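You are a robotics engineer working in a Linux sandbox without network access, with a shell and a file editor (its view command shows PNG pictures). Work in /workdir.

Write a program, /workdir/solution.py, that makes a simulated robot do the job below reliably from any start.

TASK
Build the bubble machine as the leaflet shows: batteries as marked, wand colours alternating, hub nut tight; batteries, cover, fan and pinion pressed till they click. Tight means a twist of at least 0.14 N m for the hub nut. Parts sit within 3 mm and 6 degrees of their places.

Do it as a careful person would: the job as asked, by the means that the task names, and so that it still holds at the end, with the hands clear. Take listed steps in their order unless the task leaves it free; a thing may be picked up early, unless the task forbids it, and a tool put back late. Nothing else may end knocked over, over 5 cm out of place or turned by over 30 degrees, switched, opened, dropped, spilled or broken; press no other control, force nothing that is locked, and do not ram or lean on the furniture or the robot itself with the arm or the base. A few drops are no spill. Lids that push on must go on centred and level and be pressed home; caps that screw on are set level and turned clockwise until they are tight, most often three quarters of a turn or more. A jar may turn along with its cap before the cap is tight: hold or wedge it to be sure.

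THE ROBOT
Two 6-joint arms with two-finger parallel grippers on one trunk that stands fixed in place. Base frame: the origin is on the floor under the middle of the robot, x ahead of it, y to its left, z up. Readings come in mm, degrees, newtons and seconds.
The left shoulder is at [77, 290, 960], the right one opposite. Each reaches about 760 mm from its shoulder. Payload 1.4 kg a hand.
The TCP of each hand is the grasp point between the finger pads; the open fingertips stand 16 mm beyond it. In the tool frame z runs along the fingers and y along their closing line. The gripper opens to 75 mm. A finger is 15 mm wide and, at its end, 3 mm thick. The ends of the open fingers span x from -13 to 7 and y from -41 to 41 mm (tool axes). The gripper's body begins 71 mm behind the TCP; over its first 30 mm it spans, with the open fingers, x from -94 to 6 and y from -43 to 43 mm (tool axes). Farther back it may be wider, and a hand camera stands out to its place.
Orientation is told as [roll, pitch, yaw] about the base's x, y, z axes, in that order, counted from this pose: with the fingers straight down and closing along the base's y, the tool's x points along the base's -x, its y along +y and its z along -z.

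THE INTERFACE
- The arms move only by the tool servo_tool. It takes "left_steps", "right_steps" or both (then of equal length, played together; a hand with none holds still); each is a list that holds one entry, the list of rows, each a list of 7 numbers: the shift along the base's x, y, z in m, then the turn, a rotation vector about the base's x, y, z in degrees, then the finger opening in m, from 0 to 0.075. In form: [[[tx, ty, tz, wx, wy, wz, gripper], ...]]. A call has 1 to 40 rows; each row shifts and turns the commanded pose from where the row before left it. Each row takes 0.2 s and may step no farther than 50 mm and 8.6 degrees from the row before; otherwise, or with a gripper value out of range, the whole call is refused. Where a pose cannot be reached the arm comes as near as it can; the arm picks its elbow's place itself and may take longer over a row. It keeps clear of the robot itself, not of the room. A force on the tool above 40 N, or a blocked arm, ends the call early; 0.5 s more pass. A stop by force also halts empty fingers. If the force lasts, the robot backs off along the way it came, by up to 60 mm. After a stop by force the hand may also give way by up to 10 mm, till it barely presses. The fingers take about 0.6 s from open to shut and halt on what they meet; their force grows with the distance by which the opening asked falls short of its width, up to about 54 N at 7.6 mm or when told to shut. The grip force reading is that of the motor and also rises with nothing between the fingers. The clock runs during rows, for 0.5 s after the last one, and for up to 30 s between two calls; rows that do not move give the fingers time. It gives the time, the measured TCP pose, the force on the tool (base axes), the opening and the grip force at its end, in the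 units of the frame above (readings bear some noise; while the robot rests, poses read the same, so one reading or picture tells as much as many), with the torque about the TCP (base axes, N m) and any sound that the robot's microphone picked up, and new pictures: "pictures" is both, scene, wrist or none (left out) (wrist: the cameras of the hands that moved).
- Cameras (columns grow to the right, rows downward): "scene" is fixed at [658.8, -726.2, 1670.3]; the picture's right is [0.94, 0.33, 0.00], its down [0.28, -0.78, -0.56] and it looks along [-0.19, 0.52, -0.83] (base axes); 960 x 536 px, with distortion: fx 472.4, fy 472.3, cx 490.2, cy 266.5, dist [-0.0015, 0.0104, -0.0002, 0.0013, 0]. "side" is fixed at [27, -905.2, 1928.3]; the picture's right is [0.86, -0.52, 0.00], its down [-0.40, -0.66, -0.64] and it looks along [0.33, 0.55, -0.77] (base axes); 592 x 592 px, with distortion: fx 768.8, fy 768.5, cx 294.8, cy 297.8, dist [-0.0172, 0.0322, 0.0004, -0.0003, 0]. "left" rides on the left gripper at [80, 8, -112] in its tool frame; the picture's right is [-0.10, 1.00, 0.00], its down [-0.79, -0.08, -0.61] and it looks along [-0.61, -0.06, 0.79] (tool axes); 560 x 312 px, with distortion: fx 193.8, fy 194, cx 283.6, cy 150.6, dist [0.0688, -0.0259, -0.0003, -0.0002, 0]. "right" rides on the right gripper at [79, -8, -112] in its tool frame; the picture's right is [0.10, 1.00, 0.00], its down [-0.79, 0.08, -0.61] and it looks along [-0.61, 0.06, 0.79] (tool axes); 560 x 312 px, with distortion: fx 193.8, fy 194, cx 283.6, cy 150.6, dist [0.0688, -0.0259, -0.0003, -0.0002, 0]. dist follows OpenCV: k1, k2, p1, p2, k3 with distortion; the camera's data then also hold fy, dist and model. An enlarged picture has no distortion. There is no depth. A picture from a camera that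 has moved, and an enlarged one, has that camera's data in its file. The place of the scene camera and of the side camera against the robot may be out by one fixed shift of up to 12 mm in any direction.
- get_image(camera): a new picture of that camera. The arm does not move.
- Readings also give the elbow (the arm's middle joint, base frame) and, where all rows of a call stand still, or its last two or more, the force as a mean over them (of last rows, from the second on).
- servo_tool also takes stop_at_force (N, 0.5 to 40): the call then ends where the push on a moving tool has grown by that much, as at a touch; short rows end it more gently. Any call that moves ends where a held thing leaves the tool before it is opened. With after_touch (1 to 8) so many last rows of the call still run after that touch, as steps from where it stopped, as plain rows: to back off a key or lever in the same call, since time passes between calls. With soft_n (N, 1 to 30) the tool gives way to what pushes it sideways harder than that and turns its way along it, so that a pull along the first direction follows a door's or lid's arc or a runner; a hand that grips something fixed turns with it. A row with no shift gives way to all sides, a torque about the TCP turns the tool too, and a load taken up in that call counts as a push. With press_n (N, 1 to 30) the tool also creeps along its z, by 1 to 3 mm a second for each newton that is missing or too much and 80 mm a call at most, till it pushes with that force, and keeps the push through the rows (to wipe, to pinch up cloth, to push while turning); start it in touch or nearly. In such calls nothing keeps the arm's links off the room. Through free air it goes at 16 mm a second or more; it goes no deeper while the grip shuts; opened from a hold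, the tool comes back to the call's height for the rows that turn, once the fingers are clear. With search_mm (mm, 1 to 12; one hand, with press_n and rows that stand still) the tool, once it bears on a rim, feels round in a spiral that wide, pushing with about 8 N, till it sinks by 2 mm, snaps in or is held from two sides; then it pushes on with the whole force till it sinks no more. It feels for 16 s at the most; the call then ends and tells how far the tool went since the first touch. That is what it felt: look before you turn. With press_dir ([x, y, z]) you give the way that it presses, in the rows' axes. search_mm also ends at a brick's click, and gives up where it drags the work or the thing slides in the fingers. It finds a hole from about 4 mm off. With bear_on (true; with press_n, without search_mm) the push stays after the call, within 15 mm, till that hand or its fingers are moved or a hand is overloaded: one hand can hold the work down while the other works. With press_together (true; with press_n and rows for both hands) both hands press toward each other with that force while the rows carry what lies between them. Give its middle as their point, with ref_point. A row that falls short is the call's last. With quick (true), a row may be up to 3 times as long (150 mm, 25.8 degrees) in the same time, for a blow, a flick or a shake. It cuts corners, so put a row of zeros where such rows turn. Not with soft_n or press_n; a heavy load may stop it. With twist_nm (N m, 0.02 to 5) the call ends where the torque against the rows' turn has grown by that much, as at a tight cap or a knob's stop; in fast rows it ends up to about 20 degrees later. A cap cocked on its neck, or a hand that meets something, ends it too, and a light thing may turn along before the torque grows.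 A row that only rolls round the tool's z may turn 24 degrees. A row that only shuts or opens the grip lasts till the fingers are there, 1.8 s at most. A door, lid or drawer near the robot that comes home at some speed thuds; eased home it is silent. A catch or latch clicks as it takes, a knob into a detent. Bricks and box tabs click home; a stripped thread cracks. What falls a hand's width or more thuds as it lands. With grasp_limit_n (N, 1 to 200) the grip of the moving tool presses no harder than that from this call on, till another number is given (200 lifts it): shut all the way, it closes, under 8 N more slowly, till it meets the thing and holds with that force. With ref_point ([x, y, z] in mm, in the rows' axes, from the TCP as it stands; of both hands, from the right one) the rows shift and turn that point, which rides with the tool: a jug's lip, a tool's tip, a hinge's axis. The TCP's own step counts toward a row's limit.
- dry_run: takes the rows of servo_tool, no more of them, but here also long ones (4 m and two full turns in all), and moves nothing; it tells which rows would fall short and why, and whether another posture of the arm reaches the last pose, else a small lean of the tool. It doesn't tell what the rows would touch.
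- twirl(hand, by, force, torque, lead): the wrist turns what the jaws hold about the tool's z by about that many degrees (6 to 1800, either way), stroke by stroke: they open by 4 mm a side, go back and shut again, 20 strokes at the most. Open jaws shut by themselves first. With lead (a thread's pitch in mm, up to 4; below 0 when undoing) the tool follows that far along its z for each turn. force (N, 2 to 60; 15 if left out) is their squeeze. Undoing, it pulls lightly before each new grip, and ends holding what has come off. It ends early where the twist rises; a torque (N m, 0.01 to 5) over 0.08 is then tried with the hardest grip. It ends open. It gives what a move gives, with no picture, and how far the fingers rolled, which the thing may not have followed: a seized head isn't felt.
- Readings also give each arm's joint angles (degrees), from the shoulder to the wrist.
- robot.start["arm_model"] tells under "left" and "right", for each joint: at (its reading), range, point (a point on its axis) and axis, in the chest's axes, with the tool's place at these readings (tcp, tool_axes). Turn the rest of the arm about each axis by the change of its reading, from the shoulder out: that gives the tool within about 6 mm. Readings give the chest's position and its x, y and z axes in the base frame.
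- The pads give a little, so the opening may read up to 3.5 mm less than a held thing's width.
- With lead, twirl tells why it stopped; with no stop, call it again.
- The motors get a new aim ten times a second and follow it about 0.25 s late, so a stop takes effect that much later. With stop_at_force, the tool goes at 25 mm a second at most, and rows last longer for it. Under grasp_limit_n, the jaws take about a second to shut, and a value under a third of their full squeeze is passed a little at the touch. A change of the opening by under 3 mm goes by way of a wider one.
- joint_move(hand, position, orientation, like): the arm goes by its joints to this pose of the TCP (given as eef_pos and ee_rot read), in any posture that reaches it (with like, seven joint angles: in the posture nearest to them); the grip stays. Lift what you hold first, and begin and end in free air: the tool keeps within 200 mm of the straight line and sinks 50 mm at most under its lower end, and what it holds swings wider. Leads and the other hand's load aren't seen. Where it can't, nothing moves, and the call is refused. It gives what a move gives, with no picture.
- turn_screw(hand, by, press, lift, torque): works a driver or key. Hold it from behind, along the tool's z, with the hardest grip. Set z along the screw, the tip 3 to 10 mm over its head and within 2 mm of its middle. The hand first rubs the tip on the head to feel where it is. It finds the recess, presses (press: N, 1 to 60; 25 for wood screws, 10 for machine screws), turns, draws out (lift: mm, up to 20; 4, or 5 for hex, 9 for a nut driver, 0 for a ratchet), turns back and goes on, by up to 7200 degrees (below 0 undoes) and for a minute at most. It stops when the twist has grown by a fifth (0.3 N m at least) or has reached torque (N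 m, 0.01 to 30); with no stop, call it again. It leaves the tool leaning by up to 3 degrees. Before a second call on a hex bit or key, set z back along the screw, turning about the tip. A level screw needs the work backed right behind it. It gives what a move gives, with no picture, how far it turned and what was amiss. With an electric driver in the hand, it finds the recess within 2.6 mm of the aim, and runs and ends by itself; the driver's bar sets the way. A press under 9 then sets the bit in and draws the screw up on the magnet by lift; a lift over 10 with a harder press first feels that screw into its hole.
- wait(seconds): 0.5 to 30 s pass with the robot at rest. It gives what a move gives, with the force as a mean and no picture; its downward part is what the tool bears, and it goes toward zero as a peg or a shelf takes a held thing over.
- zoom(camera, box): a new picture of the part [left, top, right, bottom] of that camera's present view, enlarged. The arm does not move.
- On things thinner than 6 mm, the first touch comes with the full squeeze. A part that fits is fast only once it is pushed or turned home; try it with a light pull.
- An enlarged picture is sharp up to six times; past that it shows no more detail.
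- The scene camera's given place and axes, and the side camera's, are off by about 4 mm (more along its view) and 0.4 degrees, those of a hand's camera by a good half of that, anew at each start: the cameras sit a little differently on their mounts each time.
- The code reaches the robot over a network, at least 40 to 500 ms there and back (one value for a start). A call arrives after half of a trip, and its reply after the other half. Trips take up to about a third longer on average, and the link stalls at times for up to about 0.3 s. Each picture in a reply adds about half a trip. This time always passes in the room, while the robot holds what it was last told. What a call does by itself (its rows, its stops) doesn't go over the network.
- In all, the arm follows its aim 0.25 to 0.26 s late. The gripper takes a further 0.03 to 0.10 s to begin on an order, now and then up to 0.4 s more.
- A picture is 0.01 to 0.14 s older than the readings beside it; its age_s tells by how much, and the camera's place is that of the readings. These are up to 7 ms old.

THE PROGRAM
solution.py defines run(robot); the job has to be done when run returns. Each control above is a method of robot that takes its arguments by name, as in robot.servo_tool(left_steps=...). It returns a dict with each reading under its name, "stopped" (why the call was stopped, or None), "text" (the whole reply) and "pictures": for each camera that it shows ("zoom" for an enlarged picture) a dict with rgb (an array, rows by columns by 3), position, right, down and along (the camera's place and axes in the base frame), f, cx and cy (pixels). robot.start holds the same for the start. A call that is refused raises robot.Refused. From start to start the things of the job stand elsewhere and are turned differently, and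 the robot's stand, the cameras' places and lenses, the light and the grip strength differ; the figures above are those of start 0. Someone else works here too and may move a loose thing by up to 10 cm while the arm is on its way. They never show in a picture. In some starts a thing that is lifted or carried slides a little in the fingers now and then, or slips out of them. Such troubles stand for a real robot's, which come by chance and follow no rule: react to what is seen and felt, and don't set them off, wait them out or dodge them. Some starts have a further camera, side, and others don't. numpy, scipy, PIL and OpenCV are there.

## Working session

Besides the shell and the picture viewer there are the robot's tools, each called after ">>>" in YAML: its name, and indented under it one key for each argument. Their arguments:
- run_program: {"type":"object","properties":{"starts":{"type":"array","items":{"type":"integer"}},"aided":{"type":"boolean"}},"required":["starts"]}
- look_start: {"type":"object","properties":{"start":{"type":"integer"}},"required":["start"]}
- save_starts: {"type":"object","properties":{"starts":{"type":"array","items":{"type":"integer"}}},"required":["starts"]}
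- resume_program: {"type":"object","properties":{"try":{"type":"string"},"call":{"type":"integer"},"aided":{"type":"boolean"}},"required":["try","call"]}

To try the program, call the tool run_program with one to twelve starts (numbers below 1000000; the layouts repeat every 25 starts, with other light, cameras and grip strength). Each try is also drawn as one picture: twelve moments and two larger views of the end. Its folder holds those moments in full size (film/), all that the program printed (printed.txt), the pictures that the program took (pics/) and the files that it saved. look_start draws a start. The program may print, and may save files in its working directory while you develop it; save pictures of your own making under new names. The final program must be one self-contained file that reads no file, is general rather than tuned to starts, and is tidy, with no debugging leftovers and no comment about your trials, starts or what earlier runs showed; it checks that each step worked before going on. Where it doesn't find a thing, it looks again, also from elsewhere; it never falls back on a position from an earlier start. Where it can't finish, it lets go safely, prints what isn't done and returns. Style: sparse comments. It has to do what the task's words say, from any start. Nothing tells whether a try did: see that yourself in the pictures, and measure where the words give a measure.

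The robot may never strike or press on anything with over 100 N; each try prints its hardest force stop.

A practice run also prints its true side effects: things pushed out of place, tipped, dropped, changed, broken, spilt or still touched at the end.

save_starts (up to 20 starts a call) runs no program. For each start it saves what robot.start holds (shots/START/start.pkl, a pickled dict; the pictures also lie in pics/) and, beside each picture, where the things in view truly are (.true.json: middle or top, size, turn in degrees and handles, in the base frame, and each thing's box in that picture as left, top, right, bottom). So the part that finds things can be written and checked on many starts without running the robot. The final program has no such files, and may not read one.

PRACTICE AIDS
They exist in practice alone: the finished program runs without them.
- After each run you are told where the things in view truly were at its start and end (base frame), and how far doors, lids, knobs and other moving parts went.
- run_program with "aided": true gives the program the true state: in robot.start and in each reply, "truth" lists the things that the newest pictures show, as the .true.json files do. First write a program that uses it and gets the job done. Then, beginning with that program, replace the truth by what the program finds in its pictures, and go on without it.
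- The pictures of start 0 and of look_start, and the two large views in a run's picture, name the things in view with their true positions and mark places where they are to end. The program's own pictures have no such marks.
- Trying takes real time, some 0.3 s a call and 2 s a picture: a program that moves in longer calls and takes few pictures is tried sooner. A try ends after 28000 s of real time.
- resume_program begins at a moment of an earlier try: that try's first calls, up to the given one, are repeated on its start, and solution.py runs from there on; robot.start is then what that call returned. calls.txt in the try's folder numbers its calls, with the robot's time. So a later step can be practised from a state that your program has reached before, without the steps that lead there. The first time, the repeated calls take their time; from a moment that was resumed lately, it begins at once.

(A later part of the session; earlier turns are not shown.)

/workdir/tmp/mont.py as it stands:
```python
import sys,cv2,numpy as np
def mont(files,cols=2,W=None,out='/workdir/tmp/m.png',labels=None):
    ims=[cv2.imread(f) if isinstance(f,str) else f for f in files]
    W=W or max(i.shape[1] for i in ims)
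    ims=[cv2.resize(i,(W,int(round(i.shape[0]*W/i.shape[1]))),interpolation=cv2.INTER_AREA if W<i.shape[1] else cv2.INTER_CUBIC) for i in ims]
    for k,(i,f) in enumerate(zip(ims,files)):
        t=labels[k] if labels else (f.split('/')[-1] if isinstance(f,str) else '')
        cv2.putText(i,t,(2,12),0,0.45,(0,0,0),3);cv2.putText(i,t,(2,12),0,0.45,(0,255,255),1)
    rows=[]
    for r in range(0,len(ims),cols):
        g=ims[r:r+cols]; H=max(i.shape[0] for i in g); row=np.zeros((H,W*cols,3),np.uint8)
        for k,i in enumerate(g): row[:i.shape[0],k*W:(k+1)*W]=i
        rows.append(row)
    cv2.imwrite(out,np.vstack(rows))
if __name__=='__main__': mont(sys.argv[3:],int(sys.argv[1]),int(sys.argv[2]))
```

```bash
cd /workdir && cat src/g_plan.py src/h_bench.py
```

```text
# ---------------------------------------------------------------- planning grasps

STRETCHED = KINK + 26  # with the elbow straighter than this the hand cannot be placed finely


def clearance(points, things):
    """Each point's distance from the table and from these things."""
    room = points[:, 2] - TABLE
    for thing in things:
        near = norm(points - thing.middle, axis=1) < thing.kind.radius + 25
        if near.any():
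            room[near] = np.minimum(room[near], thing.kind.shape.distance(carry(inv(thing.T), points[near])))
    return room


class Station:
    """A pose of a part, with the cost of each way in which each arm can hold it there and lift it clear."""

    def __init__(self, kind, T, arms, things, seat=False, holds=None):
        self.T, self.things, self.seat, self.grips = T, things, seat, holds or kind.grips
        self.tools = T @ kind.turns[:, None] @ np.array([grip.tool for grip in self.grips])
        self.points = carry(T, kind.points[::1 + len(kind.points) // 50])
        rise = 15 + seat * kind.entry
        steep = (self.tools[..., 2, 2] < -0.45) & (abs(self.tools[..., 2, 1]) < 0.36)
        steep &= np.array([grip.firm or not seat for grip in self.grips])
        tools = self.tools[steep]
        lean = np.degrees(np.arcsin(-tools[:, 2, 0]))
        self.costs = {}
        self.checked = np.zeros(steep.shape, bool)
        for arm in arms:
            q = arm.solve(tools)
            spare = np.minimum(arm.spare(tools), arm.spare(shift(z=rise) @ tools))
            cost = ((lean - 10) / 22) ** 2 + (q[:, 5] / 80) ** 2 + 25 * tools[:, 2, 1] ** 2 + 10 / np.maximum(spare, 1)
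            cost += ((60 if seat else 35) / np.maximum(q[:, 2] - KINK, 12)) ** 2 + 8 * (q[:, 2] < STRETCHED)
            cost += seat * (q[:, 4] / 30) ** 2
            self.costs[arm] = np.full(steep.shape, np.inf)
            self.costs[arm][steep] = np.where(spare > 2.5, cost, np.inf)

    def check(self, arm, index, least=0.7):
        """Makes sure that the cheapest turn of a grip leaves the hand and its view clear; tells whether that was known."""
        known = True
        while True:
            turn = self.costs[arm][:, index].argmin()
            if self.checked[turn, index] or np.isinf(self.costs[arm][turn, index]):
                return known
            grip = self.grips[index]
            points = carry(self.tools[turn, index], hand_points(grip.width + (3.5 if self.seat else 2 * grip.room)))
            margins = (clearance(points, self.things) / HAND_MARGIN).min()
            cost = np.inf if margins < least else 2 * max(2.6 - margins, 0) ** 2
            if margins >= least:
                eye = pos(self.tools[turn, index] @ arm.mount) + 10 * UP
                cost += 10 * max(hidden(self.points, eye, self.things).mean() - 0.1 - 0.15 * self.seat, 0)
            for costs in self.costs.values():
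                costs[turn, index] += cost
            self.checked[turn, index], known = True, False

    def tool(self, arm, index):
        return self.tools[self.costs[arm][:, index].argmin(), index]


class Move(collections.namedtuple("Move", "arm grip take give station cost")):
    @property
    def stretched(self):
        return self.arm.solve(self.take)[2] < STRETCHED


def route(kind, stations, arms):
    """The cheapest chain of moves from the first station to the last; empty if there is none."""
    own = np.array([grip.cost for grip in kind.grips]) + 5
    while True:
        best = np.array([[station.costs[arm].min(0) for arm in arms] for station in stations])
        total, came = np.r_[0.0, np.full(len(stations) - 1, np.inf)], {}
        for _ in range(4):
            leaving = total[:, None, None] + best
            arriving = (leaving.min(0) + own + best).reshape(len(stations), -1)
            for b in np.flatnonzero(arriving.min(1) < total):
                side, index = divmod(arriving[b].argmin(), len(own))
                total[b], came[b] = arriving[b].min(), (leaving[:, side, index].argmin(), arms[side], index)
        moves, known, b = [], True, len(stations) - 1
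        while b in came:
            a, arm, index = came[b]
            known &= stations[a].check(arm, index) & stations[b].check(arm, index)
            moves.insert(0, Move(arm, kind.grips[index], stations[a].tool(arm, index), stations[b].tool(arm, index),
                                 stations[b], total[b]))
            b = a
        if known:
            return moves


def free_places(area, things, radius):
    """Roomy places on the table: some that both arms reach and some near each."""
    low, high = area.min(0), area.max(0)
    grid = np.array([(x, y, TABLE + 8) for x in np.arange(low[0], high[0], 12) for y in np.arange(low[1], high[1], 12)
                     if cv2.pointPolygonTest(area, (float(x), float(y)), False) >= 0])
    room = np.min([thing.kind.shape.distance(carry(inv(thing.T), grid)) for thing in things], 0) - radius
    reach = [norm((grid - SHOULDER[hand])[:, :2], axis=1) for hand in HANDS]
    places = []
    for distance in (np.maximum(*reach), np.maximum(*reach), *reach):
        merit = np.minimum(room, 35) - abs(distance - 430) / 5 - 1e3 * (room < 8)
        for place in places:
            merit -= 1e3 * (norm(grid[:, :2] - place, axis=1) < 50)
        if merit.max() > -500:
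            places.append(grid[merit.argmax(), :2])
    return places


def resting_poses(thing, things, area):
    """Poses in which a thing could be set down on the table: the right way up, or as it lies."""
    kind = thing.kind
    return [shift(*place, TABLE) @ rz(yaw) @ shift(*-carry(rest, kind.middle)[:2]) @ rest
            for place in free_places(area, things, kind.radius) for rest in kind.rests
            if rest is kind.rests[0] or rest[2, :3] @ thing.T[2, :3] > 0.9 for yaw in kind.yaws(rest, 30)]


def plan(thing, seat, arms, things, area):
    """How to bring a thing to its seat: in one move, or by way of the table, where it is gripped anew."""
    kind = thing.kind
    ends = [Station(kind, thing.T, arms, things), Station(kind, seat, arms, things, True)]
    moves = route(kind, ends, arms)
    if moves and moves[-1].cost < 16:
        return moves
    stops = [Station(kind, T, arms, things) for T in resting_poses(thing, things, area)]
    return route(kind, [ends[0], *stops, ends[1]], arms)


def plan_fetch(thing, arms, things, area):
    """The best single move that brings a thing to a free place near the robot, if there is any."""
    here = Station(thing.kind, thing.T, arms, things)
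    routes = [route(thing.kind, [here, Station(thing.kind, T, arms, things)], arms) for T in resting_poses(thing, things, area)]
    return sorted(sum(routes, []), key=lambda move: move.cost)[:1]


def best_pose(arm, poses, things, seat=False):
    """Of these poses for the held part and their look-alikes, the one that suits the arm best."""
    grip = Grip(inv(arm.load.T), arm.width + 1, 2, 0, True)
    stations = [Station(arm.load.kind, T, [arm], things, seat, [grip]) for T in poses]
    for station in stations:
        station.check(arm, 0, 0.1)
    best = min(stations, key=lambda station: station.costs[arm].min(), default=None)
    if best is None or np.isinf(best.costs[arm].min()):
        raise Setback("it sits badly in the fingers")
    return best.tool(arm, 0) @ arm.load.T


def plan_drag(thing, arms, things):
    """An arm, the pose in which its shut fingers bear on a thing, and the shift that brings the thing nearer."""
    kind, shut = thing.kind, hand_points(0)
    spots = np.unique(np.vstack([carry(thing.T @ T, kind.touches) for T in kind.turns]).round(), axis=0) if kind.touches else []
    options = []
    for arm, point, lean, spin in itertools.product(arms, spots, range(20, 68, 3), (0, -65, 65)):
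        T = tool(point, heading(point - SHOULDER[arm.hand]), lean) @ rz(spin)
        tips = carry(T, shut[shut[:, 2] > 15.9])
        T = shift(*point - tips[tips[:, 2] < tips[:, 2].min() + 0.5].mean(0)) @ T
        spare = arm.spare(shift(z=10) @ T)
        if spare > 3:
            options.append((100 / spare + norm(point - thing.middle) / 12 + abs(spin) / 60, arm, T))
    for _, arm, T in sorted(options, key=lambda option: option[0]):
        points = carry(T, shut[shut[:, 2] < 0])
        if clearance(points, things).min() < 3 or clearance(points, [thing]).min() < 1:
            continue
        inward = heading(SHOULDER[arm.hand] - pos(T))
        points = np.vstack([points, carry(shift(z=12) @ thing.T, kind.points)])
        pulls = []
        for angle in range(-45, 46, 15):
            room = 12.0
            for length in range(10, 111, 10):
                pull = carry(rz(inward + angle), (length, 0, 0))
                room = min(room, clearance(points + pull, things).min())
                pulls.append((length * np.cos(np.radians(angle)) + 8 * room, pull))
        return arm, T, max(pulls, key=lambda pull: pull[0])[1]
    return None


# ---------------------------------------------------------------- the work bench

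SURE = 0.25
ELBOW_ROOM = 170.0
PARKS = ({"left": ((220, 480, 990), 40), "right": ((220, -480, 990), -40)},
         {"left": ((230, 240, 1000), -15), "right": ((190, -130, 1000), 50)})


class Bench:
    """Keeps track of what stands where, and brings the arms from place to place."""

    def __init__(self, robot):
        self.robot = robot
        self.arms = [Arm(robot, hand) for hand in HANDS]
        self.cameras = {name: View(picture) for name, picture in robot.start["pictures"].items() if name not in HANDS}
        self.registered = set()
        self.fitted, self.loose = [], []

    @property
    def things(self):
        return self.fitted + self.loose

    @property
    def wheel(self):
        """The hub and its wands, which turn freely on the post."""
        return [each for each in self.fitted if each.kind in (HUB, PINK, YELLOW)]

    def other(self, arm):
        return self.arms[arm is self.arms[0]]

    def nearer_arm(self, point):
        return min(self.arms, key=lambda arm: norm(point - SHOULDER[arm.hand]))

    def apart(self, arm, path):
        """How near an arm comes to the other one along these joint angles."""
        there = self.other(arm).bones().reshape(-1, 1, 3)
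        return min(norm(arm.bones(q).reshape(-1, 3) - there, axis=2).min() for q in path)

    def room(self, arm, T, opening=0.0):
        """The gap that the hand and its load keep from the table and from all on it."""
        points = hand_points(max(arm.width, opening))[::3]
        if arm.load:
            points = np.vstack([points, carry(arm.load.T, arm.load.kind.points)])
        points = carry(T, points)
        return min(clearance(points, self.things).min(), points[:, 2].min() - TABLE - 42)

    def travel(self, arm, goal, land=True, opening=None):
        """Up, across and, to land, down. The fingers take a new opening once they are up."""
        opening = arm.opening if opening is None else opening
        start = arm.pose()
        for height in np.arange(min(start[2, 3], goal[2, 3], 985), 1000, 15):
            over = [shift(z=max(height - T[2, 3], 0)) @ T for T in (start, arm.nudge @ goal)]
            ends = [arm.solve(arm.within_reach(T)) for T in over]
            across = list(np.linspace(*ends, int(abs(ends[1] - ends[0]).max() / 2.5) + 2))
            if all(self.room(arm, arm.pose(q), opening) > 16 for q in across):
                break
        across = [arm.solve(arm.within_reach(arm.pose(q))) for q in across]
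        legs = [[arm.q] + arm.line(start, over[0], 8), across, across[-1:] + arm.line(over[1], arm.nudge @ goal, 8)]
        if self.apart(arm, sum(legs, [])) < min(ELBOW_ROOM, self.apart(arm, [arm.q]) - 3):
            self.park(self.other(arm))
        up, across, down = (arm.glide(leg) if abs(leg[-1] - leg[0]).max() > 0.05 else [] for leg in legs)
        if up and opening != arm.opening:
            arm.follow(up)
            up = []
        if norm(pos(goal) - pos(start)) > 100:
            arm.nudge = np.eye(4)
        arm.opening = opening
        arm.follow(up + across + down * land, rest=2)

    def park(self, arm, parks=PARKS[0]):
        goal = tool(*parks[arm.hand])
        if norm(pos(goal) - pos(arm.pose())) > 30:
            self.travel(arm, goal)

    def locate(self, arm, views, things, doubt):
        """Measures where a hand is among these things and puts its views right; doubt is about how many mm it is off."""
        things = things or self.fitted
        blockers = [each.held().body for each in self.arms if each.load] + [each.body for each in self.wheel if each not in things]
        scale = views[0].f[0] / np.mean([norm(thing.middle - pos(views[0].T)) for thing in things])
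        best = None
        for doubt, heights in ((doubt, [0]), (9, [-10, 0, 10])):
            fit = Fit(views, [thing.body for thing in things], shift(*pos(arm.pose())), np.repeat((doubt, doubt / 5), 3), blockers)
            if doubt > 1:
                fit.search(2.5 * doubt * scale, [np.r_[0, 0, z, 0, 0, 0] for z in heights], 1 + len(heights),
                           max(scale / 1.5, 1), (doubt / 3, 1.2, 0.8, 0.5, 0.35))
            else:
                fit.refine((1.0, 0.6, 0.35))
            log("locate", fit, arm.hand, doubt)  #D
            if best is None or fit.score > max(0.3, 1.25 * best.score):
                best = fit
            if best.score > 0.38:
                break
        if best.score > 0.25:
            arm.assume(inv(best.change()) @ arm.pose())
            for view in views:
                view.T = inv(best.change()) @ view.T
        return best

    def locate_over_machine(self, arm, views, doubt):
        """Measures a hand's place by the machine, and how far its wheel has turned."""
        wheel = self.wheel
        still = [each for each in self.fitted if each not in wheel]
        fit = self.locate(arm, views, still, doubt)
        if not wheel or fit.score < 0.25:
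            return fit
        blockers = [each.held().body for each in self.arms if each.load] + [each.body for each in still]
        turned = Fit(views, [each.body for each in wheel], wheel[0].T, [0.7, 0.7, 0.3, 0, 0, 15], blockers)
        turned.best_of(spins(range(-24, 25, 6)), (2, 1, 0.5))
        log("wheel", turned)  #D
        if turned.score > 0.25:
            self.displace(wheel[0], turned.change(turned.d * (0, 0, 0, 0, 0, 1)))
        return max(fit, self.locate(arm, views, self.fitted, 1), key=lambda each: each.score)

    def displace(self, thing, change):
        """Moves a part of the machine with all that stands on it."""
        thing.T = change @ thing.T
        for each in self.fitted:
            if each.parent is thing:
                self.displace(each, change)

    def base_shift(self, view):
        """How a view shows the machine to have been shifted, and about how far; None if it does not show it."""
        base = self.fitted[0]
        scale = view.scale(base.middle)
        blockers = [arm.held().body for arm in self.arms if arm.load]
        for reach, yaws in ((12, [0]), (115, range(-42, 43, 6))):
            sigma = [reach, reach, view.doubt, view.doubt / 5, view.doubt / 5, reach / 4]
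            fit = Fit([view], [thing.body for thing in self.fitted], shift(*base.middle), sigma, blockers)
            fit.search(reach * scale, spins(yaws), 2 + len(yaws) // 5, max(1.5 * scale, 1),
                       (3, 2, 1.3, 0.8, 0.5))
            log("base", fit)  #D
            if fit.score > 0.33 and fit.count > 120:
                return fit.change(fit.d * (1, 1, 0, 0, 0, 1)), norm(fit.d[[0, 1, 5]] * (1, 1, 3))
        return None

    def check_base(self):
        """Notes where the fixed cameras show the machine; tells how far it has been shifted, or None if it is hidden."""
        for camera in sorted(self.registered):
            box = self.cameras[camera].box(carry(self.fitted[0].T, BASE.points), 80)
            seen = self.base_shift(self.overlook(camera, box))
            if seen:
                if seen[1] > 3:
                    log("BASE MOVED", None, seen[1])  #D
                    self.displace(self.fitted[0], seen[0])
                return seen[1]
        return None

    def follow_base(self, arm):
        """Makes sure that the machine stands where a hand above it expects it."""
        seen = self.base_shift(arm.look())
        if (not seen or seen[1] > 6) and self.check_base() is None:
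            seen = self.base_shift(arm.look())
            if not seen:
                raise Setback("the machine is not where it was")
            if seen[1] > 9:
                log("BASE MOVED by hand", None, seen[1])  #D
                self.displace(self.fitted[0], seen[0])

    def calibrate(self, arm):
        """Learns an arm's flaws by looking at the base from several sides."""
        arm.forget()
        base = self.fitted[0]
        radial = heading(base.middle - SHOULDER[arm.hand])
        side = np.sign(SHOULDER[arm.hand][1])
        good = 0
        for yaw, lean, distance in ((0, 10, 290), (35, 15, 240), (-30, 10, 240), (0, 30, 260), (15, 0, 260), (-15, 20, 250)):
            self.travel(arm, arm.facing(base.middle, radial + side * yaw, lean, distance + 40 * (good == 0)))
            view = arm.look()
            fit = Fit([view], [base.body], shift(*pos(arm.pose())), [20, 20, 15, 5, 5, 5])
            turns = itertools.product((-4, 0, 4), repeat=3) if good < 2 else [(0, 0, 0)]
            fit.search(45 if good < 2 else 15, [np.r_[0, 0, 0, w] for w in turns], 5, widths=(4, 3, 2, 1.3, 0.8, 0.5))
            log("calibrate", fit, arm.hand)  #D
            if fit.score < 0.3:
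                continue
            arm.assume(inv(fit.change()) @ arm.pose())
            view.T = inv(fit.change()) @ view.T
            fit = self.locate(arm, [view, arm.look(base.middle[None], 70)], [base], 5)
            if fit.score > 0.35:
                arm.learn(arm.pose(), 4 * inv(fit.information))
                good += 1
            if good == 4:
                break
        return good > 2

    def watch(self, worker, thing):
        """Brings the other hand's camera to where it sees a thing from the side; None if there is no such place."""
        arm = self.other(worker)
        sight = unit(pos(worker.pose() @ worker.mount) - thing.middle)
        points = carry(thing.T, thing.kind.points[::4])

        def cost(T):
            q, eye = arm.solve(T), pos(T @ arm.mount)
            ahead = unit(carry(inv(T @ arm.mount), thing.middle))
            if arm.spare(T) < 6 or abs(ahead[0]) > 0.17 or ahead[2] < 0.95 or self.apart(arm, [q]) < ELBOW_ROOM + 10:
                return np.inf
            return 2 * (unit(eye - thing.middle) @ sight) ** 2 + norm(eye - thing.middle) / 300 + 2 * hidden(points, eye, self.fitted).mean()

        poses = [arm.facing(thing.middle, *how) for how in itertools.product(range(-120, 121, 15), (8, 22), (290, 340, 400))]
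        costs = [cost(T) for T in poses]
        now = cost(arm.pose())
        for k in np.argsort(costs):
            if costs[k] + 0.4 >= now:
                break
            if self.room(arm, poses[k]) > 20 and self.apart(arm, np.linspace(arm.q, arm.solve(poses[k]), 12)[1:]) > ELBOW_ROOM:
                self.travel(arm, poses[k])
                return arm
        return arm if now < np.inf else None

    def overlook(self, camera, box):
        view = View(self.robot.zoom(camera=camera, box=box)["pictures"]["zoom"])
        view.T, view.doubt = self.cameras[camera].T, 0.0
        for arm in self.arms:
            arm.mask_arm(view)
        return view

    def register(self, camera):
        """Finds the base in a fixed camera's picture, and by it the camera's true place."""
        wide = View(self.robot.get_image(camera=camera)["pictures"][camera])
        for arm in self.arms:
            arm.mask_arm(wide)
        for guess in self.fitted[:1] or spot(wide, [BASE])[:3]:
            base = Thing(BASE, shift(z=TABLE + DECK - guess.T[2, 3]) @ upright(guess.T))
            view = self.overlook(camera, wide.box(carry(base.T, BASE.points), 30))
            fit = Fit([view], [base.body], view.T, [8, 8, 12, 0.6, 0.6, 0.6]).search(
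                35 * view.scale(base.middle), cell=2.0, widths=(3, 2, 1.3, 0.8, 0.5, 0.35))
            log("register", fit, camera)  #D
            if fit.score > 0.3:
                self.cameras[camera].T = inv(fit.change()) @ view.T
                self.registered.add(camera)
                self.fitted = self.fitted or [base]
                return

    def missing(self):
        """The kinds of which fewer have been found than the kit has."""
        found = collections.Counter(thing.kind for thing in self.things if thing.score > SURE)
        return list(collections.Counter(step[0] for step in STEPS) - found)

    def review(self, view, near=None, toppled=False):
        """Forgets the things that a view shows to be gone, and adds those that were missing."""
        shares = colour_shares(view.rgb)
        for thing in list(self.loose):
            if in_view(view, thing, self.things) > 0.9 and view.scale(thing.middle) > 0.75:
                inside = silhouette(view, thing)
                if sum(shares[name][inside] for name in thing.kind.colours).mean() < 0.15 < 0.6 < shares["table"][inside].mean():
                    log("gone", None, thing.kind.name)  #D
                    self.loose.remove(thing)
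        sure = [thing for thing in self.things if thing.score > SURE]
        found = [thing for thing in spot(view, self.missing(), sure, near, toppled) if thing.score > 0.16]
        wanted = collections.Counter(step[0] for step in STEPS) - collections.Counter(each.kind for each in self.fitted)
        things = [each for each in self.loose if each in sure] + distinct([each for each in self.loose if each not in sure] + found)
        self.loose = [each for kind, n in wanted.items() for each in [thing for thing in things if thing.kind is kind][:n]]

    def scan(self, camera, toppled):
        """Looks over the table through a fixed camera, tile by tile."""
        wide = self.cameras[camera]
        grid = np.array(list(itertools.product(range(220, 821, 30), range(-750, 751, 30), [TABLE])))
        grid = grid[np.min([norm((grid - SHOULDER[hand])[:, :2], axis=1) for hand in HANDS], 0) < 790]
        grid = grid[wide.shows(wide.project(grid), 12)]
        grid = grid[norm(grid - self.fitted[0].middle, axis=1).argsort()]
        pixels = wide.project(grid)
        size = wide.size * min(wide.scale(grid[0]) / 1.3, 0.9)
        covers = (abs(pixels[:, None] - pixels) < size / 2 - 35 * wide.scale(grid)[:, None]).all(2)
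        left = np.linspace(1, 0.1, len(grid)) ** 2
        while (covers @ left).any() and self.missing():
            best = (covers @ left).argmax()
            left[covers[best]] = 0
            corner = np.clip(pixels[best] - size / 2, 0, wide.size - size)
            self.review(self.overlook(camera, [int(n) for n in np.r_[corner, corner + size]]), toppled=toppled)

    def peek(self, point):
        """Looks at a place from near by."""
        arm = self.nearer_arm(point)
        way = point - SHOULDER[arm.hand]
        self.travel(arm, arm.facing(point, heading(way), np.interp(norm(way[:2]), (380, 680), (0, 32)), 250, 0.25), opening=75.0)
        view = arm.look()
        self.locate(arm, [view], [each for each in self.things if norm(each.middle - point) < 250], 4)
        self.review(arm.look(point[None], 70), toppled=True)
        self.review(view, toppled=True)
        return arm

    def survey(self, toppled=False):
        """Looks for the base and for all parts that are missing, with the arms out of the way."""
        for parks in PARKS:
            for arm in self.arms:
                self.park(arm, parks)
            for camera in self.cameras:
                if camera not in self.registered and (not self.fitted or self.check_base() is not None):
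                    self.register(camera)
            seen = self.fitted and self.check_base() is not None
            for camera in sorted(self.registered):
                self.scan(camera, toppled)
            if seen and not self.missing():
                return

    def seek(self, kind, hint=None):
        """Looks for a part: where it was last, then from above, then all over the table from near by."""
        def lacking():
            return kind in self.missing()

        if hint is not None and lacking():
            self.peek(np.r_[hint[:2], TABLE + 10])
        if lacking():
            self.survey(True)
        places = [*carry(self.fitted[0].T, [(-90, 30, 0), (0, -130, 0), (100, 30, 0), (0, 190, 0)]),
                  *itertools.product((350, 580), (-560, -320, 240, 480), [TABLE])]
        for place in places:
            if lacking():
                self.peek(np.array(place, float))
```

```bash
cd /workdir && cat src/a_geom.py src/z_dev.py; cat mk.sh mkr.sh tmp/ed.py sm.py rg.sh
```

```text
"""Builds the bubble machine. Lengths are in mm, angles in degrees, poses are 4x4 matrices."""
import collections
import contextlib
import itertools

import cv2
import numpy as np
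from scipy.spatial.transform import Rotation

TABLE = 740.0
HANDS = ("left", "right")
UP = np.array([0.0, 0.0, 1.0])
norm = np.linalg.norm


# ---------------------------------------------------------------- geometry

def turn(axis, angle):
    a = np.radians(np.asarray(angle, float))
    i, j = (axis + 1) % 3, (axis + 2) % 3
    T = np.zeros(a.shape + (4, 4))
    T[..., axis, axis] = T[..., 3, 3] = 1
    T[..., i, i] = T[..., j, j] = np.cos(a)
    T[..., j, i] = np.sin(a)
    T[..., i, j] = -np.sin(a)
    return T


def rx(angle):
    return turn(0, angle)


def ry(angle):
    return turn(1, angle)


def rz(angle):
    return turn(2, angle)


def shift(x=0.0, y=0.0, z=0.0):
    T = np.eye(4)
    T[:3, 3] = x, y, z
    return T


def inv(T):
    return np.linalg.inv(T)


def pos(T):
    return T[..., :3, 3]


def carry(T, points):
    return np.asarray(points, float) @ T[:3, :3].T + T[:3, 3]


def unit(v):
    return v / np.maximum(norm(v, axis=-1, keepdims=True), 1e-9)


def wrap(angle, period=360.0):
    return (angle + period / 2) % period - period / 2


def heading(v):
    return np.degrees(np.arctan2(v[..., 1], v[..., 0]))


def yaw_of(T):
    return heading(T[..., :3, 0])


def motion(d):
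    T = shift(*d[:3])
    T[:3, :3] = Rotation.from_rotvec(d[3:], degrees=True).as_matrix()
    return T


def gap(A, B):
    """The shift and the rotation vector, in base axes, that lead from pose A to pose B."""
    return np.r_[pos(B) - pos(A), Rotation.from_matrix(B[:3, :3] @ A[:3, :3].T).as_rotvec(degrees=True)]


def moved(T, d):
    out = motion(d) @ T
    out[:3, 3] = pos(T) + d[:3]
    return out


def upright(T):
    return shift(*pos(T)) @ rz(yaw_of(T))


# ---------------------------------------------------------------- the arms' kinematics

DOWN = np.diag([-1.0, 1.0, -1.0, 1.0])
SHOULDER = {"left": np.array([60.0, 300.0, 960.0]), "right": np.array([60.0, -300.0, 960.0])}
UPPER, FORE, KINK = 264.0, np.hypot(245, 60), np.degrees(np.arctan2(60, 245))
WRIST = np.array([-44.0, 0.0, -166.3])
LOWEST = np.array([-100, -60, KINK + 3, -87, -87, -117])
HIGHEST = np.array([100, 116, 165, 87, 87, 117])


def forward(hand, q):
    return (shift(*SHOULDER[hand]) @ rz(q[0]) @ shift(20) @ ry(q[1]) @ shift(z=UPPER) @ ry(q[2] - 90)
            @ shift(245, 0, 60) @ ry(q[3] - 90) @ shift(z=-74) @ rx(q[4]) @ rz(q[5]) @ DOWN @ shift(*-WRIST))


def joints(hand, T):
    """Joint angles for one tool pose or an array of them; out of reach the elbow reads under KINK."""
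    w = pos(T) + T[..., :3, :3] @ WRIST - SHOULDER[hand]
    swing = heading(w)
    M = rz(-swing) @ T @ DOWN
    pitch = np.arctan2(M[..., 0, 2], M[..., 2, 2])
    x = np.hypot(w[..., 0], w[..., 1]) - 20 + 74 * np.sin(pitch)
    z = w[..., 2] + 74 * np.cos(pitch)
    d = np.hypot(x, z)
    bend = np.arccos(np.clip((d * d - UPPER ** 2 - FORE ** 2) / (2 * UPPER * FORE), -1, 1))
    raised = np.arccos(np.clip((d * d + UPPER ** 2 - FORE ** 2) / (2 * UPPER * d), -1, 1))
    shoulder = np.degrees(np.arctan2(x, z) - raised)
    elbow = np.degrees(bend) + KINK - np.maximum(d - UPPER - FORE, 0)
    return np.stack([swing, shoulder, elbow, np.degrees(pitch) + 180 - shoulder - elbow,
                     -np.degrees(np.arcsin(np.clip(M[..., 1, 2], -1, 1))),
                     np.degrees(np.arctan2(M[..., 1, 0], M[..., 1, 1]))], -1)


def slack(q):
    """How many degrees the tightest joint is from its end."""
    return np.minimum(q - LOWEST, HIGHEST - q).min(-1)


def tool(point, yaw, lean=0.0, roll=0.0):
    """A tool pose whose fingers lean from straight down toward the heading yaw."""
    return shift(*point) @ rz(yaw) @ ry(-np.asarray(lean)) @ rx(roll) @ DOWN




PAD = np.array([0.5, 0.0, 10.0])
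TIP = np.array([[7.0, 0.0, 16.0], [-4.3, 0.0, 16.0]])


def finger_section(z):
    """The front edge's x and the thickness of a finger at this z of the tool."""
    return (np.interp(z, (-52, -36.8, 2, 16), (-94, -50, -16.9, -4.3)),
            np.interp(z, (-65, -36, -18, -11.6, 16), (28, 17.2, 9.6, 7, 2.6)))


def hand_cloud():
    """Points on the shut hand, each with the side toward which it opens."""
    rows = []
    for z in 16 - 87 * np.linspace(0, 1, 20) ** 1.5:
        front, thick = finger_section(z)
        step = min(2.3 + (16 - z) / 8, 7)
        section = list(itertools.product(np.linspace(front, 7, int((7 - front) / step) + 2), (0, thick)))
        section += [(7, y) for y in np.arange(step, thick, step)]
        rows += [(x, side * y, z, side) for x, y in section for side in (-1, 1)]
    for low, high in (((-94, -48, -101), (6, 48, -71)), ((75, -20, -134), (99, 20, -108)),
                      ((-16, -12, -127), (75, 12, -117)), ((-12, -30, -250), (-10, 30, -101))):
        grid = itertools.product(*(np.linspace(a, b, (b - a) // 8 + 2) for a, b in zip(low, high)))
        rows += [(x, y, z, 0) for x, y, z in grid if x == high[0] or abs(y) == high[1] or z == high[2]]
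    return np.array(rows)


HAND = hand_cloud()
HAND_MARGIN = np.clip(1 + norm(HAND[:, :3] - PAD, axis=1) / 25, 0, 4)


def hand_points(opening):
    return HAND[:, :3] + np.outer(HAND[:, 3], (0, opening / 2, 0))


# ---- dev only
import pickle, time, traceback, sys, base64, zlib
np.set_printoptions(precision=2, suppress=True, linewidth=200)
DEV = dict(n=0, t=0.0, fits=[], calls=[], out=None, states={}, b=None)
SHAPE_NAMES = {id(FINGERS): ("fingers", 0)}
for _k in KINDS + [BASE]:
    SHAPE_NAMES[id(_k.detail)] = (_k.name, 1)
    SHAPE_NAMES[id(_k.shape)] = (_k.name, 0)


def log(tag, fit=None, *words):
    line = f"[{DEV['n']} {DEV['t']:.0f}s] {tag} " + " ".join(f"{w:.2f}" if isinstance(w, float) else str(w) for w in words)
    if fit is not None:
        line += f" #{len(DEV['fits'])} score {fit.score:.2f} n{fit.count} d{fit.d} sd{np.sqrt(np.diag(inv(fit.information)))}"
        DEV["fits"].append(dict(tag=tag, n=DEV["n"], views=[(v.id, v.T.copy(), cv2.imencode(".png", v.blind)[1]) for v in fit.views],
                                bodies=[(SHAPE_NAMES[id(s)], T) for s, T in fit.bodies],
                                blockers=[(SHAPE_NAMES[id(s)], T) for s, T in fit.blockers],
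                                frame=fit.frame, prior=fit.prior, d=fit.d, score=fit.score))
    if DEV["out"]:
        DEV["out"].write(line + "\n")
        DEV["out"].flush()


_view_init = View.__init__


def _view(self, picture):
    _view_init(self, picture)
    self.id = picture.get("id")


View.__init__ = _view


class Spy:
    def __init__(self, robot):
        self.robot, self.start, self.Refused = robot, robot.start, robot.Refused
        if "STATE" in globals():
            DEV["n"] = FIRST
            self.start = dict(self.wait(seconds=0.5))
            self.start["pictures"] = {c: self.get_image(camera=c)["pictures"][c] for c in [*HANDS, *pickle.loads(STATE)["cams"]]}

    def __getattr__(self, name):
        def call(**k):
            r = getattr(self.robot, name)(**k)
            DEV["n"] += 1
            DEV["t"] = r.get("t", DEV["t"])
            for c, p in (r.get("pictures") or {}).items():
                p["id"] = DEV["n"]
            DEV["calls"].append((DEV["n"], name, k, {a: b for a, b in r.items() if a != "pictures"}))
            odd = [l for l in r["text"].split("\n") if not l.startswith(("t:", "left_", "right_", "chest", "left joints", "right joints"))]
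            if odd and name not in ("zoom", "get_image"):
                log("SAID", None, " | ".join(odd))
            return r
        return call


def snapshot(b):
    pack = lambda t: t and (t.kind.name, t.T, t.score)
    return pickle.dumps(dict(
        fitted=[pack(t) for t in b.fitted], loose=[pack(t) for t in b.loose], cams={c: v.T for c, v in b.cameras.items()},
        rest={k: v for k, v in b.__dict__.items() if k in ("registered", "area")},
        arms=[{**{k: v for k, v in a.__dict__.items() if k != "robot"}, "load": pack(a.load)} for a in b.arms]))


def checkpoint(b):
    DEV["states"][DEV["n"]] = snapshot(b)


def restore(b, data):
    s = pickle.loads(data)
    kinds = {k.name: k for k in KINDS + [BASE]}
    unpack = lambda t: t and Thing(kinds[t[0]], t[1], t[2])
    b.fitted, b.loose = [unpack(t) for t in s["fitted"]], [unpack(t) for t in s["loose"]]
    for c, T in s["cams"].items():
        b.cameras[c].T = T
    b.__dict__.update(s["rest"])
    for t in b.fitted[1:]:
        t.parent = next(f for f in b.fitted if f.kind is next(s[1] for s in STEPS if s[0] is t.kind))
    for a, d in zip(b.arms, s["arms"]):
        a.__dict__.update({**d, "load": unpack(d["load"])})


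_run = globals().get("run")


def run(robot):
    DEV["out"] = open("log.txt", "w")
    t0 = time.time()
    try:
        globals().get("experiment", _run)(Spy(robot))
    except Exception:
        print(traceback.format_exc()[-200:])
        log(traceback.format_exc())
    finally:
        print(f"calls {DEV['n']} sim {DEV['t']:.0f} wall {time.time() - t0:.0f} cpu {time.process_time():.0f}")
        pickle.dump({k: DEV[k] for k in ("fits", "calls", "states")}, open("log.pkl", "wb"))
#!/bin/bash
# usage: mk.sh [experiment file]
cd /workdir; cat src/[a-z]_*.py $1 > solution.py; python -c "import solution" 
#!/bin/bash
# usage: mkr.sh experiment run checkpoint
cd /workdir; cat src/[a-z]_*.py $1 > solution.py
python - <<P >> solution.py
import pickle,base64,zlib
L=pickle.load(open('/workdir/runs/$2/log.pkl','rb'))
print("STATE=zlib.decompress(base64.b64decode(%r))"%base64.b64encode(zlib.compress(L['states'][$3])))
print("FIRST=$3")
P
python -c "import solution"
def sub(f,*pairs):
    f='/workdir/src/'+f; s=open(f).read()
    for a,b in pairs:
        if isinstance(a,tuple):
            i=s.index(a[0]); j=s.index(a[1],i) if a[1] else len(s); s=s[:i]+b+s[j:]
        else:
            assert s.count(a)==1,(f,a,s.count(a)); s=s.replace(a,b)
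    open(f,'w').write(s)
import sys,re,glob
W=int(sys.argv[2]) if len(sys.argv)>2 else 700
for d in sorted(glob.glob(f'/workdir/runs/{sys.argv[1]}'),key=lambda d:int(d.split('start')[1])):
    out=[]
    for l in open(d+'/log.txt'):
        m=re.match(r'\[(\d+) (\d+)s\] (PLAN|FETCH|DRAG|SETBACK|PECK|RESULT|BASE MOVED|gone|STROKE|Traceback|TOPPLED|FINAL|NOTE)(.*)',l)
        if not m: continue
        n,t,tag,rest=m.groups()
        if tag=='PLAN': w=f"|{n}{rest.split('[')[0].rstrip()}:"+''.join(x[0] for x in re.findall(r"'(left|right)'",rest))
        elif tag=='RESULT':
            v=[float(x) for x in rest.split('[')[1].split(']')[0].split()]; e=sum(x*x for x in v[:2])**.5; s=float(re.search(r'score (\S+)',rest)[1])
            w='ok' if e<1.6 and s>.33 else f'R({e:.1f},{v[2]:.0f},{s})'
        elif tag=='SETBACK': w=f'!{n}'+('DROP' if 'slipped' in rest else 'blocked' if 'blocked' in rest else rest.replace('it is ','').replace('it ','')[:22])
        elif tag=='PECK': w='p'
        elif tag=='STROKE': w='s'
        elif tag=='DRAG': w='DRAG'
        else: w=tag+rest.split('[')[0].rstrip()[:40]
        if out and out[-1][0]==w: out[-1][1]+=1
        else: out.append([w,1])
    s=' '.join(w+(f'x{k}' if k>1 else '') for w,k in out)+' |'
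    s=re.sub(r'\|\d+[a-z ]+:[lr] ok (?=\|)','.',s).replace(' wand','')
    print(d.split('start')[-1]+':',s[:W])
#!/bin/bash
# rg.sh run from to [width] [exclude]
awk -v a=$2 -v b=$3 '{n=substr($1,2)+0; if(n>=a&&n<=b)print}' /workdir/runs/$1/log.txt | grep -vE "SAID stops so far: [0-9]+(, the hardest at [0-9]+ N)?$|${5:-pick miss}" | sed 's/ sd\[.*//; s/np.float64//g; s/array//g; s/  */ /g; s/\[ /[/g; s/^\[\([0-9]*\) [0-9]*s\]/\1/; s/score //; s/\(\.[0-9]\)[0-9]\([] ]\)\([^n]\)/\1\2\3/g' | cut -c1-${4:-130}
```

```bash
cd /workdir && cp -r src tmp/src_bak4 && grep -h "out of reach" runs/021_*/log.txt | cut -c1-260 | head -8; echo; ./rg.sh 021_start19 125 165 170; echo; ./rg.sh 021_start7 978 1010 200
```

```text
[1179 1785s] SAID left hand out of reach, approached as far as the arm can: row 1 (row 1: joint 4 at its end (1 is at the shoulder); short by 5.0 mm and 1.0 degrees)
[1282 2008s] SAID left hand out of reach, approached as far as the arm can: row 1 (row 1: joint 4 at its end (1 is at the shoulder); short by 5.0 mm and 1.0 degrees)
[1392 2244s] SAID left hand out of reach, approached as far as the arm can: row 1 (row 1: joint 4 at its end (1 is at the shoulder); short by 5.0 mm and 1.0 degrees)
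[1230 2036s] SAID left hand out of reach, approached as far as the arm can: row 1 (row 1: joint 4 at its end (1 is at the shoulder); short by 10.0 mm and 3.0 degrees)
[1383 2368s] SAID left hand out of reach, approached as far as the arm can: row 1 (row 1: joint 4 at its end (1 is at the shoulder); short by 7.0 mm and 2.0 degrees)
[1161 1783s] SAID left hand out of reach, approached as far as the arm can: row 2 (row 2: joint 4 at its end (1 is at the shoulder); short by 30.0 mm and 5.0 degrees)
[2377 3372s] SAID left hand out of reach, approached as far as the arm can: row 1 (row 1: joint 4 at its end (1 is at the shoulder); short by 4.0 mm and 1.0 degrees)

125 locate left 1 #53 0.51 n1254 d[-0.0 -0.2 0.4 -0.0 -0.2 0.14]
125 free #54 0.70 n250 d[-0.0 -0.1 0.0 1.0 0.2 -5.76]
125 RESULT battery [0.0 -0.0 0.0 1.0 0.2 -0.5 ] #55 0.68 n248 d[0.0 -0.0 0. 0. -0. -0.5 ]
125 PLAN cover []
125 DRAG cover [-20.0 77.5 55.5 -18.2 1.1 -61.7] [-76.2 79.3 0. ] [-3.9 13.5 26.21]
128 measure cover #56 0.87 n178 d[-1.4 2.6 -2.4 0.7 1.0 -0.03]
132 touch [-0.8 -1.7 -3.3 -0.4 0.1 -0.3] [1.8 -0.8 4.16]
133 pulled [-87.5 72.4 -25.7 0.0 3.8 -2.1] [2.0 -1.5 0.49]
137 locate left 4 #57 0.40 n59 d[-1.8 4.1 -1.4 0.2 0.0 0.07]
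138 PLAN cover []
138 DRAG cover [-19.9 76.9 56.0 -16.8 1.0 -62.2] [-76.1 79.4 0. ] [-4.4 13.0 26.65]
140 measure cover #58 0.88 n184 d[-1.2 2.6 -4.2 0.8 0.9 0.22]
144 touch [-0.9 -0.6 -3.8 -0.2 0.1 -0.6 ] [0.8 -0.1 4.31]
145 pulled [-88.1 73.1 -25.8 0.0 3.6 -2.0] [2.2 -1.8 0.8 ]
149 locate left 4 #59 0.40 n60 d[-1.3 3.0 -0.1 0.2 -0.0 0.06]
150 PLAN cover []
150 DRAG cover [-20. 76.9 56.4 -17.4 1.1 -62.2] [-76.2 79.3 0. ] [-3.9 13.0 26.33]
152 measure cover #60 0.86 n185 d[-0.9 2.6 -4.3 0.8 0.8 0.22]
156 touch [-1.4 -0.6 -3.4 -0.4 0.8 -0.2] [2.2 -0.6 4.12]
157 pulled [-88.6 74.0 -25.4 -0.1 4.3 -1.8] [2.1 -1.9 0.58]
161 locate left 4 #61 0.38 n58 d[-1.0 3.3 0.8 0.1 -0.1 0.08]
161 locate left 9 #62 0.38 n60 d[-3.9 4.5 2.5 0.2 -0.5 0.01]
162 PLAN cover []
162 DRAG cover [-19.9 76.8 56.4 -17.4 1.1 -62.2] [-76.2 79.3 0. ] [-4.0 12.8 26.26]
164 measure cover #63 0.87 n183 d[-0.6 2.3 -3.7 0.8 0.7 0.32]

978 locate left 1 #593 0.41 n1888 d[0.9 -0.5 0.8 0.0 0.3 0.13]
978 free #594 0.56 n449 d[0.2 0.4 0.2 1.0 0.0 -2.34]
978 RESULT pink wand [0.2 -0.2 0.2 1.0 0.0 -1.6] #595 0.54 n464 d[0.2 -0.2 0. 0. -0. -1.61]
978 PLAN hub nut []
978 DRAG hub nut [-8.9 79.4 53.7 -15.6 2.5 -65.5 ] [-109.2 12.5 0. ] [1.5 -4.1 22.18]
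981 measure hub nut #596 0.76 n211 d[8.8 0.9 -0.5 -0.3 -0.1 -0. ]
985 SAID stops so far: 1 | stopped in row 4 (right hand): the arm was blocked (hand on something outside); the commanded pose is now the measured one
985 SETBACK stopped in row 4 (right hand): the arm was blocked (hand on something outside); the commanded pose is now the measured one
988 base #597 0.49 n2545 d[0.2 -0.8 0. 0. -0. 0.07]
988 PLAN hub nut []
988 DRAG hub nut [-8.8 80.0 52.0 -14.1 1.9 -64.8] [-109.2 12.6 0. ] [-4.2 -6.0 22.18]
991 measure hub nut #598 0.75 n213 d[-2.5 -5.1 0.0 -0.1 -0.0 -0. ]
995 SAID stops so far: 2 | stopped in row 4 (right hand): the arm was blocked (hand on something outside); the commanded pose is now the measured one
995 SETBACK stopped in row 4 (right hand): the arm was blocked (hand on something outside); the commanded pose is now the measured one
998 base #599 0.49 n2581 d[0.2 -0.8 0. 0. -0. 0.08]
998 PLAN hub nut []
998 DRAG hub nut [-9.2 79.5 53.2 -14.9 1.8 -64.6] [-109.1 13.3 0. ] [-3.7 -5.9 22.18]
1001 measure hub nut #600 0.76 n212 d[1.2 -2.0 -0.4 0.0 0.0 0. ]
1005 SAID stops so far: 3 | stopped in row 4 (right hand): the arm was blocked (hand on something outside); the commanded pose is now the measured one
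1005 SETBACK stopped in row 4 (right hand): the arm was blocked (hand on something outside); the commanded pose is now the measured one
1008 base #601 0.49 n2593 d[0.2 -0.7 0. 0. -0. 0.08]
1008 PLAN hub nut []
1008 DRAG hub nut [-9.3 79.9 52.3 -14.4 1.8 -64.6] [-109.1 13.6 0. ] [-3.9 -5.9 22.18]
```

```bash
cd /workdir && cat tmp/dev.py | head -70; cat tmp/p1.py; ls exp | tail -5; cat exp/$(ls -t exp | head -1)
```

```text
import glob,json,pickle,sys,time,os
sys.path.insert(0,'/workdir/tmp')
for _f in sorted(glob.glob('/workdir/src/[a-y]_*.py')): exec(compile(open(_f).read(),_f,'exec'))
from mont import mont
np.set_printoptions(precision=2,suppress=True,linewidth=170)
def loadpic(f):
    f=f[:-4] if f.endswith('.png') else f
    c=json.load(open(f+'.json')); c['rgb']=cv2.imread(f+'.png')[:,:,::-1]; return c
def load(f): return View(loadpic(f))
def draw(view,bodies,blockers=(),k=2,crop=None,col=(0,0,255)):
    im=cv2.resize(view.rgb[:,:,::-1],None,fx=k,fy=k,interpolation=cv2.INTER_CUBIC)
    b=cv2.resize(view.blind,None,fx=k,fy=k,interpolation=cv2.INTER_NEAREST)
    cv2.drawContours(im,cv2.findContours(b,cv2.RETR_LIST,cv2.CHAIN_APPROX_NONE)[0],-1,(255,128,0),1)
    if not bodies: return im
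    p,t=outline(view,bodies,blockers); u=(view.project(p)+.5)*k-.5
    for x,y in u: cv2.circle(im,(int(x*16),int(y*16)),12,col,-1,cv2.LINE_AA,4)
    if crop and len(u):
        c=(u.min(0)+u.max(0))/2; r=int((u.max(0)-u.min(0)).max()/2*crop)+4
        im=cv2.getRectSubPix(im,(2*r,2*r),(float(c[0]),float(c[1])))
    return im
def shapefit(make,par,obs,fixed=(),its=(1.5,1.0,0.7,0.5,0.4,0.35,0.35),psig=3.0):
    """obs: list of dict(views,T,frame,sigma)"""
    names=[n for n in par if n not in fixed]; p0=dict(par)
    fits=[Fit(o['views'],[(make(par),o['T'])],o.get('frame',o['T']),o['sigma']) for o in obs]
    for f,o in zip(fits,obs): f.d=o.get('d',np.zeros(6)).copy()
    for w in its:
        S=make(par); Sp=[make({**par,n:par[n]+1e-4}) for n in names]
        H=np.eye(len(names))/psig**2; g=-np.array([par[n]-p0[n] for n in names])/psig**2
        for f,o in zip(fits,obs):
            f.bodies=[(S,o['T'])]; f.refine((w,)); T=f.placed()[0][1]; rows=[]
            for v in f.views:
                eye=carry(inv(T),pos(v.T)); p,t=S.edges(eye); P=carry(T,p)
                keep=v.shows(v.project(P))&~S.hides(p,eye)
                if keep.sum()<5: continue
                P=P[keep];px,nr=trace(v,P,t[keep]@T[:3,:3].T); sc=v.scale(P); band=np.hypot(w*sc,.7)
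                off,cl=nearest_edges(v.tensor(),px,nr,band); wt=cl*np.exp(-.5*(off/band)**2)/(6*(.09+(.15*sc)**2))
                J=[]
                for s2 in Sp:
                    p2=s2.edges(eye)[0]
                    J.append(((v.project(carry(T,p2[keep]))-px)*nr).sum(1)/1e-4 if len(p2)==len(p) else np.zeros(len(px)))
                rows.append(np.c_[f._slopes(v,P,px,nr),np.array(J).T,off,wt])
            if not rows: continue
            rows=np.vstack(rows);A=rows[:,:-2];N=A.T@(A*rows[:,-1:]);b=A.T@(rows[:,-2]*rows[:,-1]);N[:6,:6]+=f.prior;b[:6]-=f.prior@f.d
            X=N[6:,:6]@inv(N[:6,:6]);H+=N[6:,6:]-X@N[:6,6:];g+=b[6:]-X@b[:6]
        dp=np.linalg.solve(H,g)
        for n,x in zip(names,dp): par[n]+=x
    S=make(par)
    for f,o in zip(fits,obs): f.bodies=[(S,o['T'])]; f.refine((.5,.35))
    print(' '.join(f'{n}={par[n]:.2f}({s:.2f})' for n,s in zip(names,np.sqrt(np.diag(inv(H))))),'scores',np.array([f.score for f in fits]))
    return fits
if os.path.exists('/workdir/tmp/m.png'): os.remove('/workdir/tmp/m.png')
def piclist(run): return [f for f in sorted(glob.glob(run+'/pics/*.png'),key=lambda f:int(os.path.basename(f).split('_')[0])) if '/000_' not in f]
def readpose(st,h):
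    T=shift(*st[h+'_eef_pos']);T[:3,:3]=Rotation.from_euler('xyz',st[h+'_ee_rot'],degrees=True).as_matrix();return T@DOWN
def plot(series,size=(300,200),title=''):
    im=np.full((size[1],size[0],3),255,np.uint8);A=np.vstack(series);lo,hi=A.min(0),A.max(0)+1e-9
    for s,c in zip(series,[(0,0,0),(0,0,255),(255,0,0),(0,150,0),(200,0,200),(0,160,200),(150,150,0)]*3):
        u=((np.array(s)-lo)/(hi-lo)*[size[0]-10,-(size[1]-24)]+[5,size[1]-5]).astype(np.int32);cv2.polylines(im,[u],False,c,1,cv2.LINE_AA)
        for x in u: cv2.circle(im,tuple(int(k) for k in x),1,c,-1)
    cv2.putText(im,f'{title} x{lo[0]:.1f}..{hi[0]:.1f} y{lo[1]:.2f}..{hi[1]:.2f}',(2,12),0,.4,(0,0,0));return im
def truthpose(t):
    T=shift(*t['centre'][:2],t['foot_top_z'][0])@rz(t['yaw'])
    if t['name']=='battery': return shift(*t['centre'])@rz(t['yaw'])@ry(90)
    if 'bubble' in t['name']: return T@shift(-25)
    return T
def truth(n): return [(t['name'],truthpose(t)) for t in json.load(open(glob.glob(f'/workdir/shots/{n}/pics/*scene.true.json')[0]))['things']]
KN={k.name:k for k in KINDS};KN['yellow bubble wand']=YELLOW;KN['pink bubble wand']=PINK
SHAPES={n:k.shape for n,k in KN.items()}
KN['base']=BASE
def log(*a): pass
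from dev import *
lay=pickle.load(open('/workdir/tmp/lay.pkl','rb'))
class R: pass
def setup(n):
    r=R(); r.start=pickle.load(open(f'/workdir/shots/{n}/start.pkl','rb'))
    b=Builder(r); B,items=lay[n]; B=shift(z=1)@B
    b.fitted=[Thing(BASE,B)]; b.loose=[Thing(KN[k],T) for k,T in items]
    b.area=cv2.convexHull(np.float32([t.middle[:2] for t in b.loose]))[:,0]
    return b
if __name__=='__main__':
  for n in map(int,sys.argv[1:]):
    b=setup(n); out=[]; t0=time.time()
    def drag(t,m):
        if m and not m[0].stretched: return False
        w=plan_drag(t,b.arms,b.besides(t))
        if w: a,T,p=w; t.T=shift(*p)@t.T; out.append(f'drag {t.kind.name} J3={a.solve(T)[2]:.0f} {norm(p):.0f}'); return True
        out.append(f'NODRAG {t.kind.name} {t.middle[:2].round()}')
    for t in b.hemmed_in():
        for k in range(4):
            m=plan_fetch(t,b.arms,b.besides(t),b.area)
            if drag(t,m): continue
            if m: t.T=m[0].station.T; out.append(f'fetch {t.kind.name} w{m[0].grip.width} {m[0].cost:.0f}')
            break
    for kind,par,seat in STEPS:
        seat=next(t.T for t in b.fitted if t.kind is par)@seat
        for k in range(4):
            m,t=b.choose(b.loose,kind,seat,b.fitted)
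            if not t or not drag(t,m): break
        if t: b.loose.remove(t)
        if t and not m: out.append('NONE '+kind.name)
        if m and (len(m)>1 or m[-1].cost>17): out.append(f"{kind.name}:{''.join(x.arm.hand[0] for x in m)}{m[-1].cost:.0f}")
        b.fitted.append(Thing(kind,seat))
    print(n,f'{time.time()-t0:.0f}s',' '.join('; '.join(out).split()).replace(' wand',''))
e5.py
e6.py
e7.py
e8.py
e9.py
def experiment(robot):
    b=Builder(robot); restore(b,STATE)
    arm=b.arms[1]; w=b.arms[0]
    goal=NUT.nearest(b.fitted[0].T@shift(z=72),arm.held().T)@rz(50)
    point=pos(arm.load.T); th=-50
    def rep(tag,*a): log(tag,None,*a,gap(goal,arm.held().T)[[2,5]],arm.moment[2],arm.width)
    for stroke in range(14):
        hold=inv(arm.load.T)
        h=gap(goal,arm.held().T)[2]
        checkpoint(b)
        while True:
            try:
                arm.push(point,6,0,[arm.solve(goal@shift(z=h)@rz(t)@hold) for t in np.arange(th-1,-71,-4)],twist_nm=0.1)
                rep('end'); stop=False
            except Setback as e:
                rep('stop'); stop=True
            th=gap(goal,arm.held().T)[5]
            if stop or arm.moment[2]>.15:
                checkpoint(b)
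                for k in range(1,30):
                    arm.push(point,8,0,[arm.solve(goal@shift(z=h-.4)@rz(th-1.5*k)@hold)]); rep('creep',float(th-1.5*k))
                    if k==3 and arm.moment[2]<.1: break
                else: return
                th=gap(goal,arm.held().T)[5]
            if th<-60: break
        arm.push(point,2)
        b.sight(arm,goal,None,1)
        h=gap(goal,arm.held().T)[2]
        arm.grip(40)
        arm.follow([arm.solve(goal@shift(z=h+2)@rz(t)@hold) for t in range(-62,71,6)],rest=1); th=70
        b.locate(arm,[arm.look(pos(goal)[None],70)],b.fitted)
        for k in range(4):
            T=goal@shift(z=h)@rz(th)@hold
            arm.go(T,rest=1)
            if norm(carry(T,PAD)-carry(arm.pose(),PAD))<1: break
        arm.grip(0)
        b.sight(arm,goal,None,1)
```

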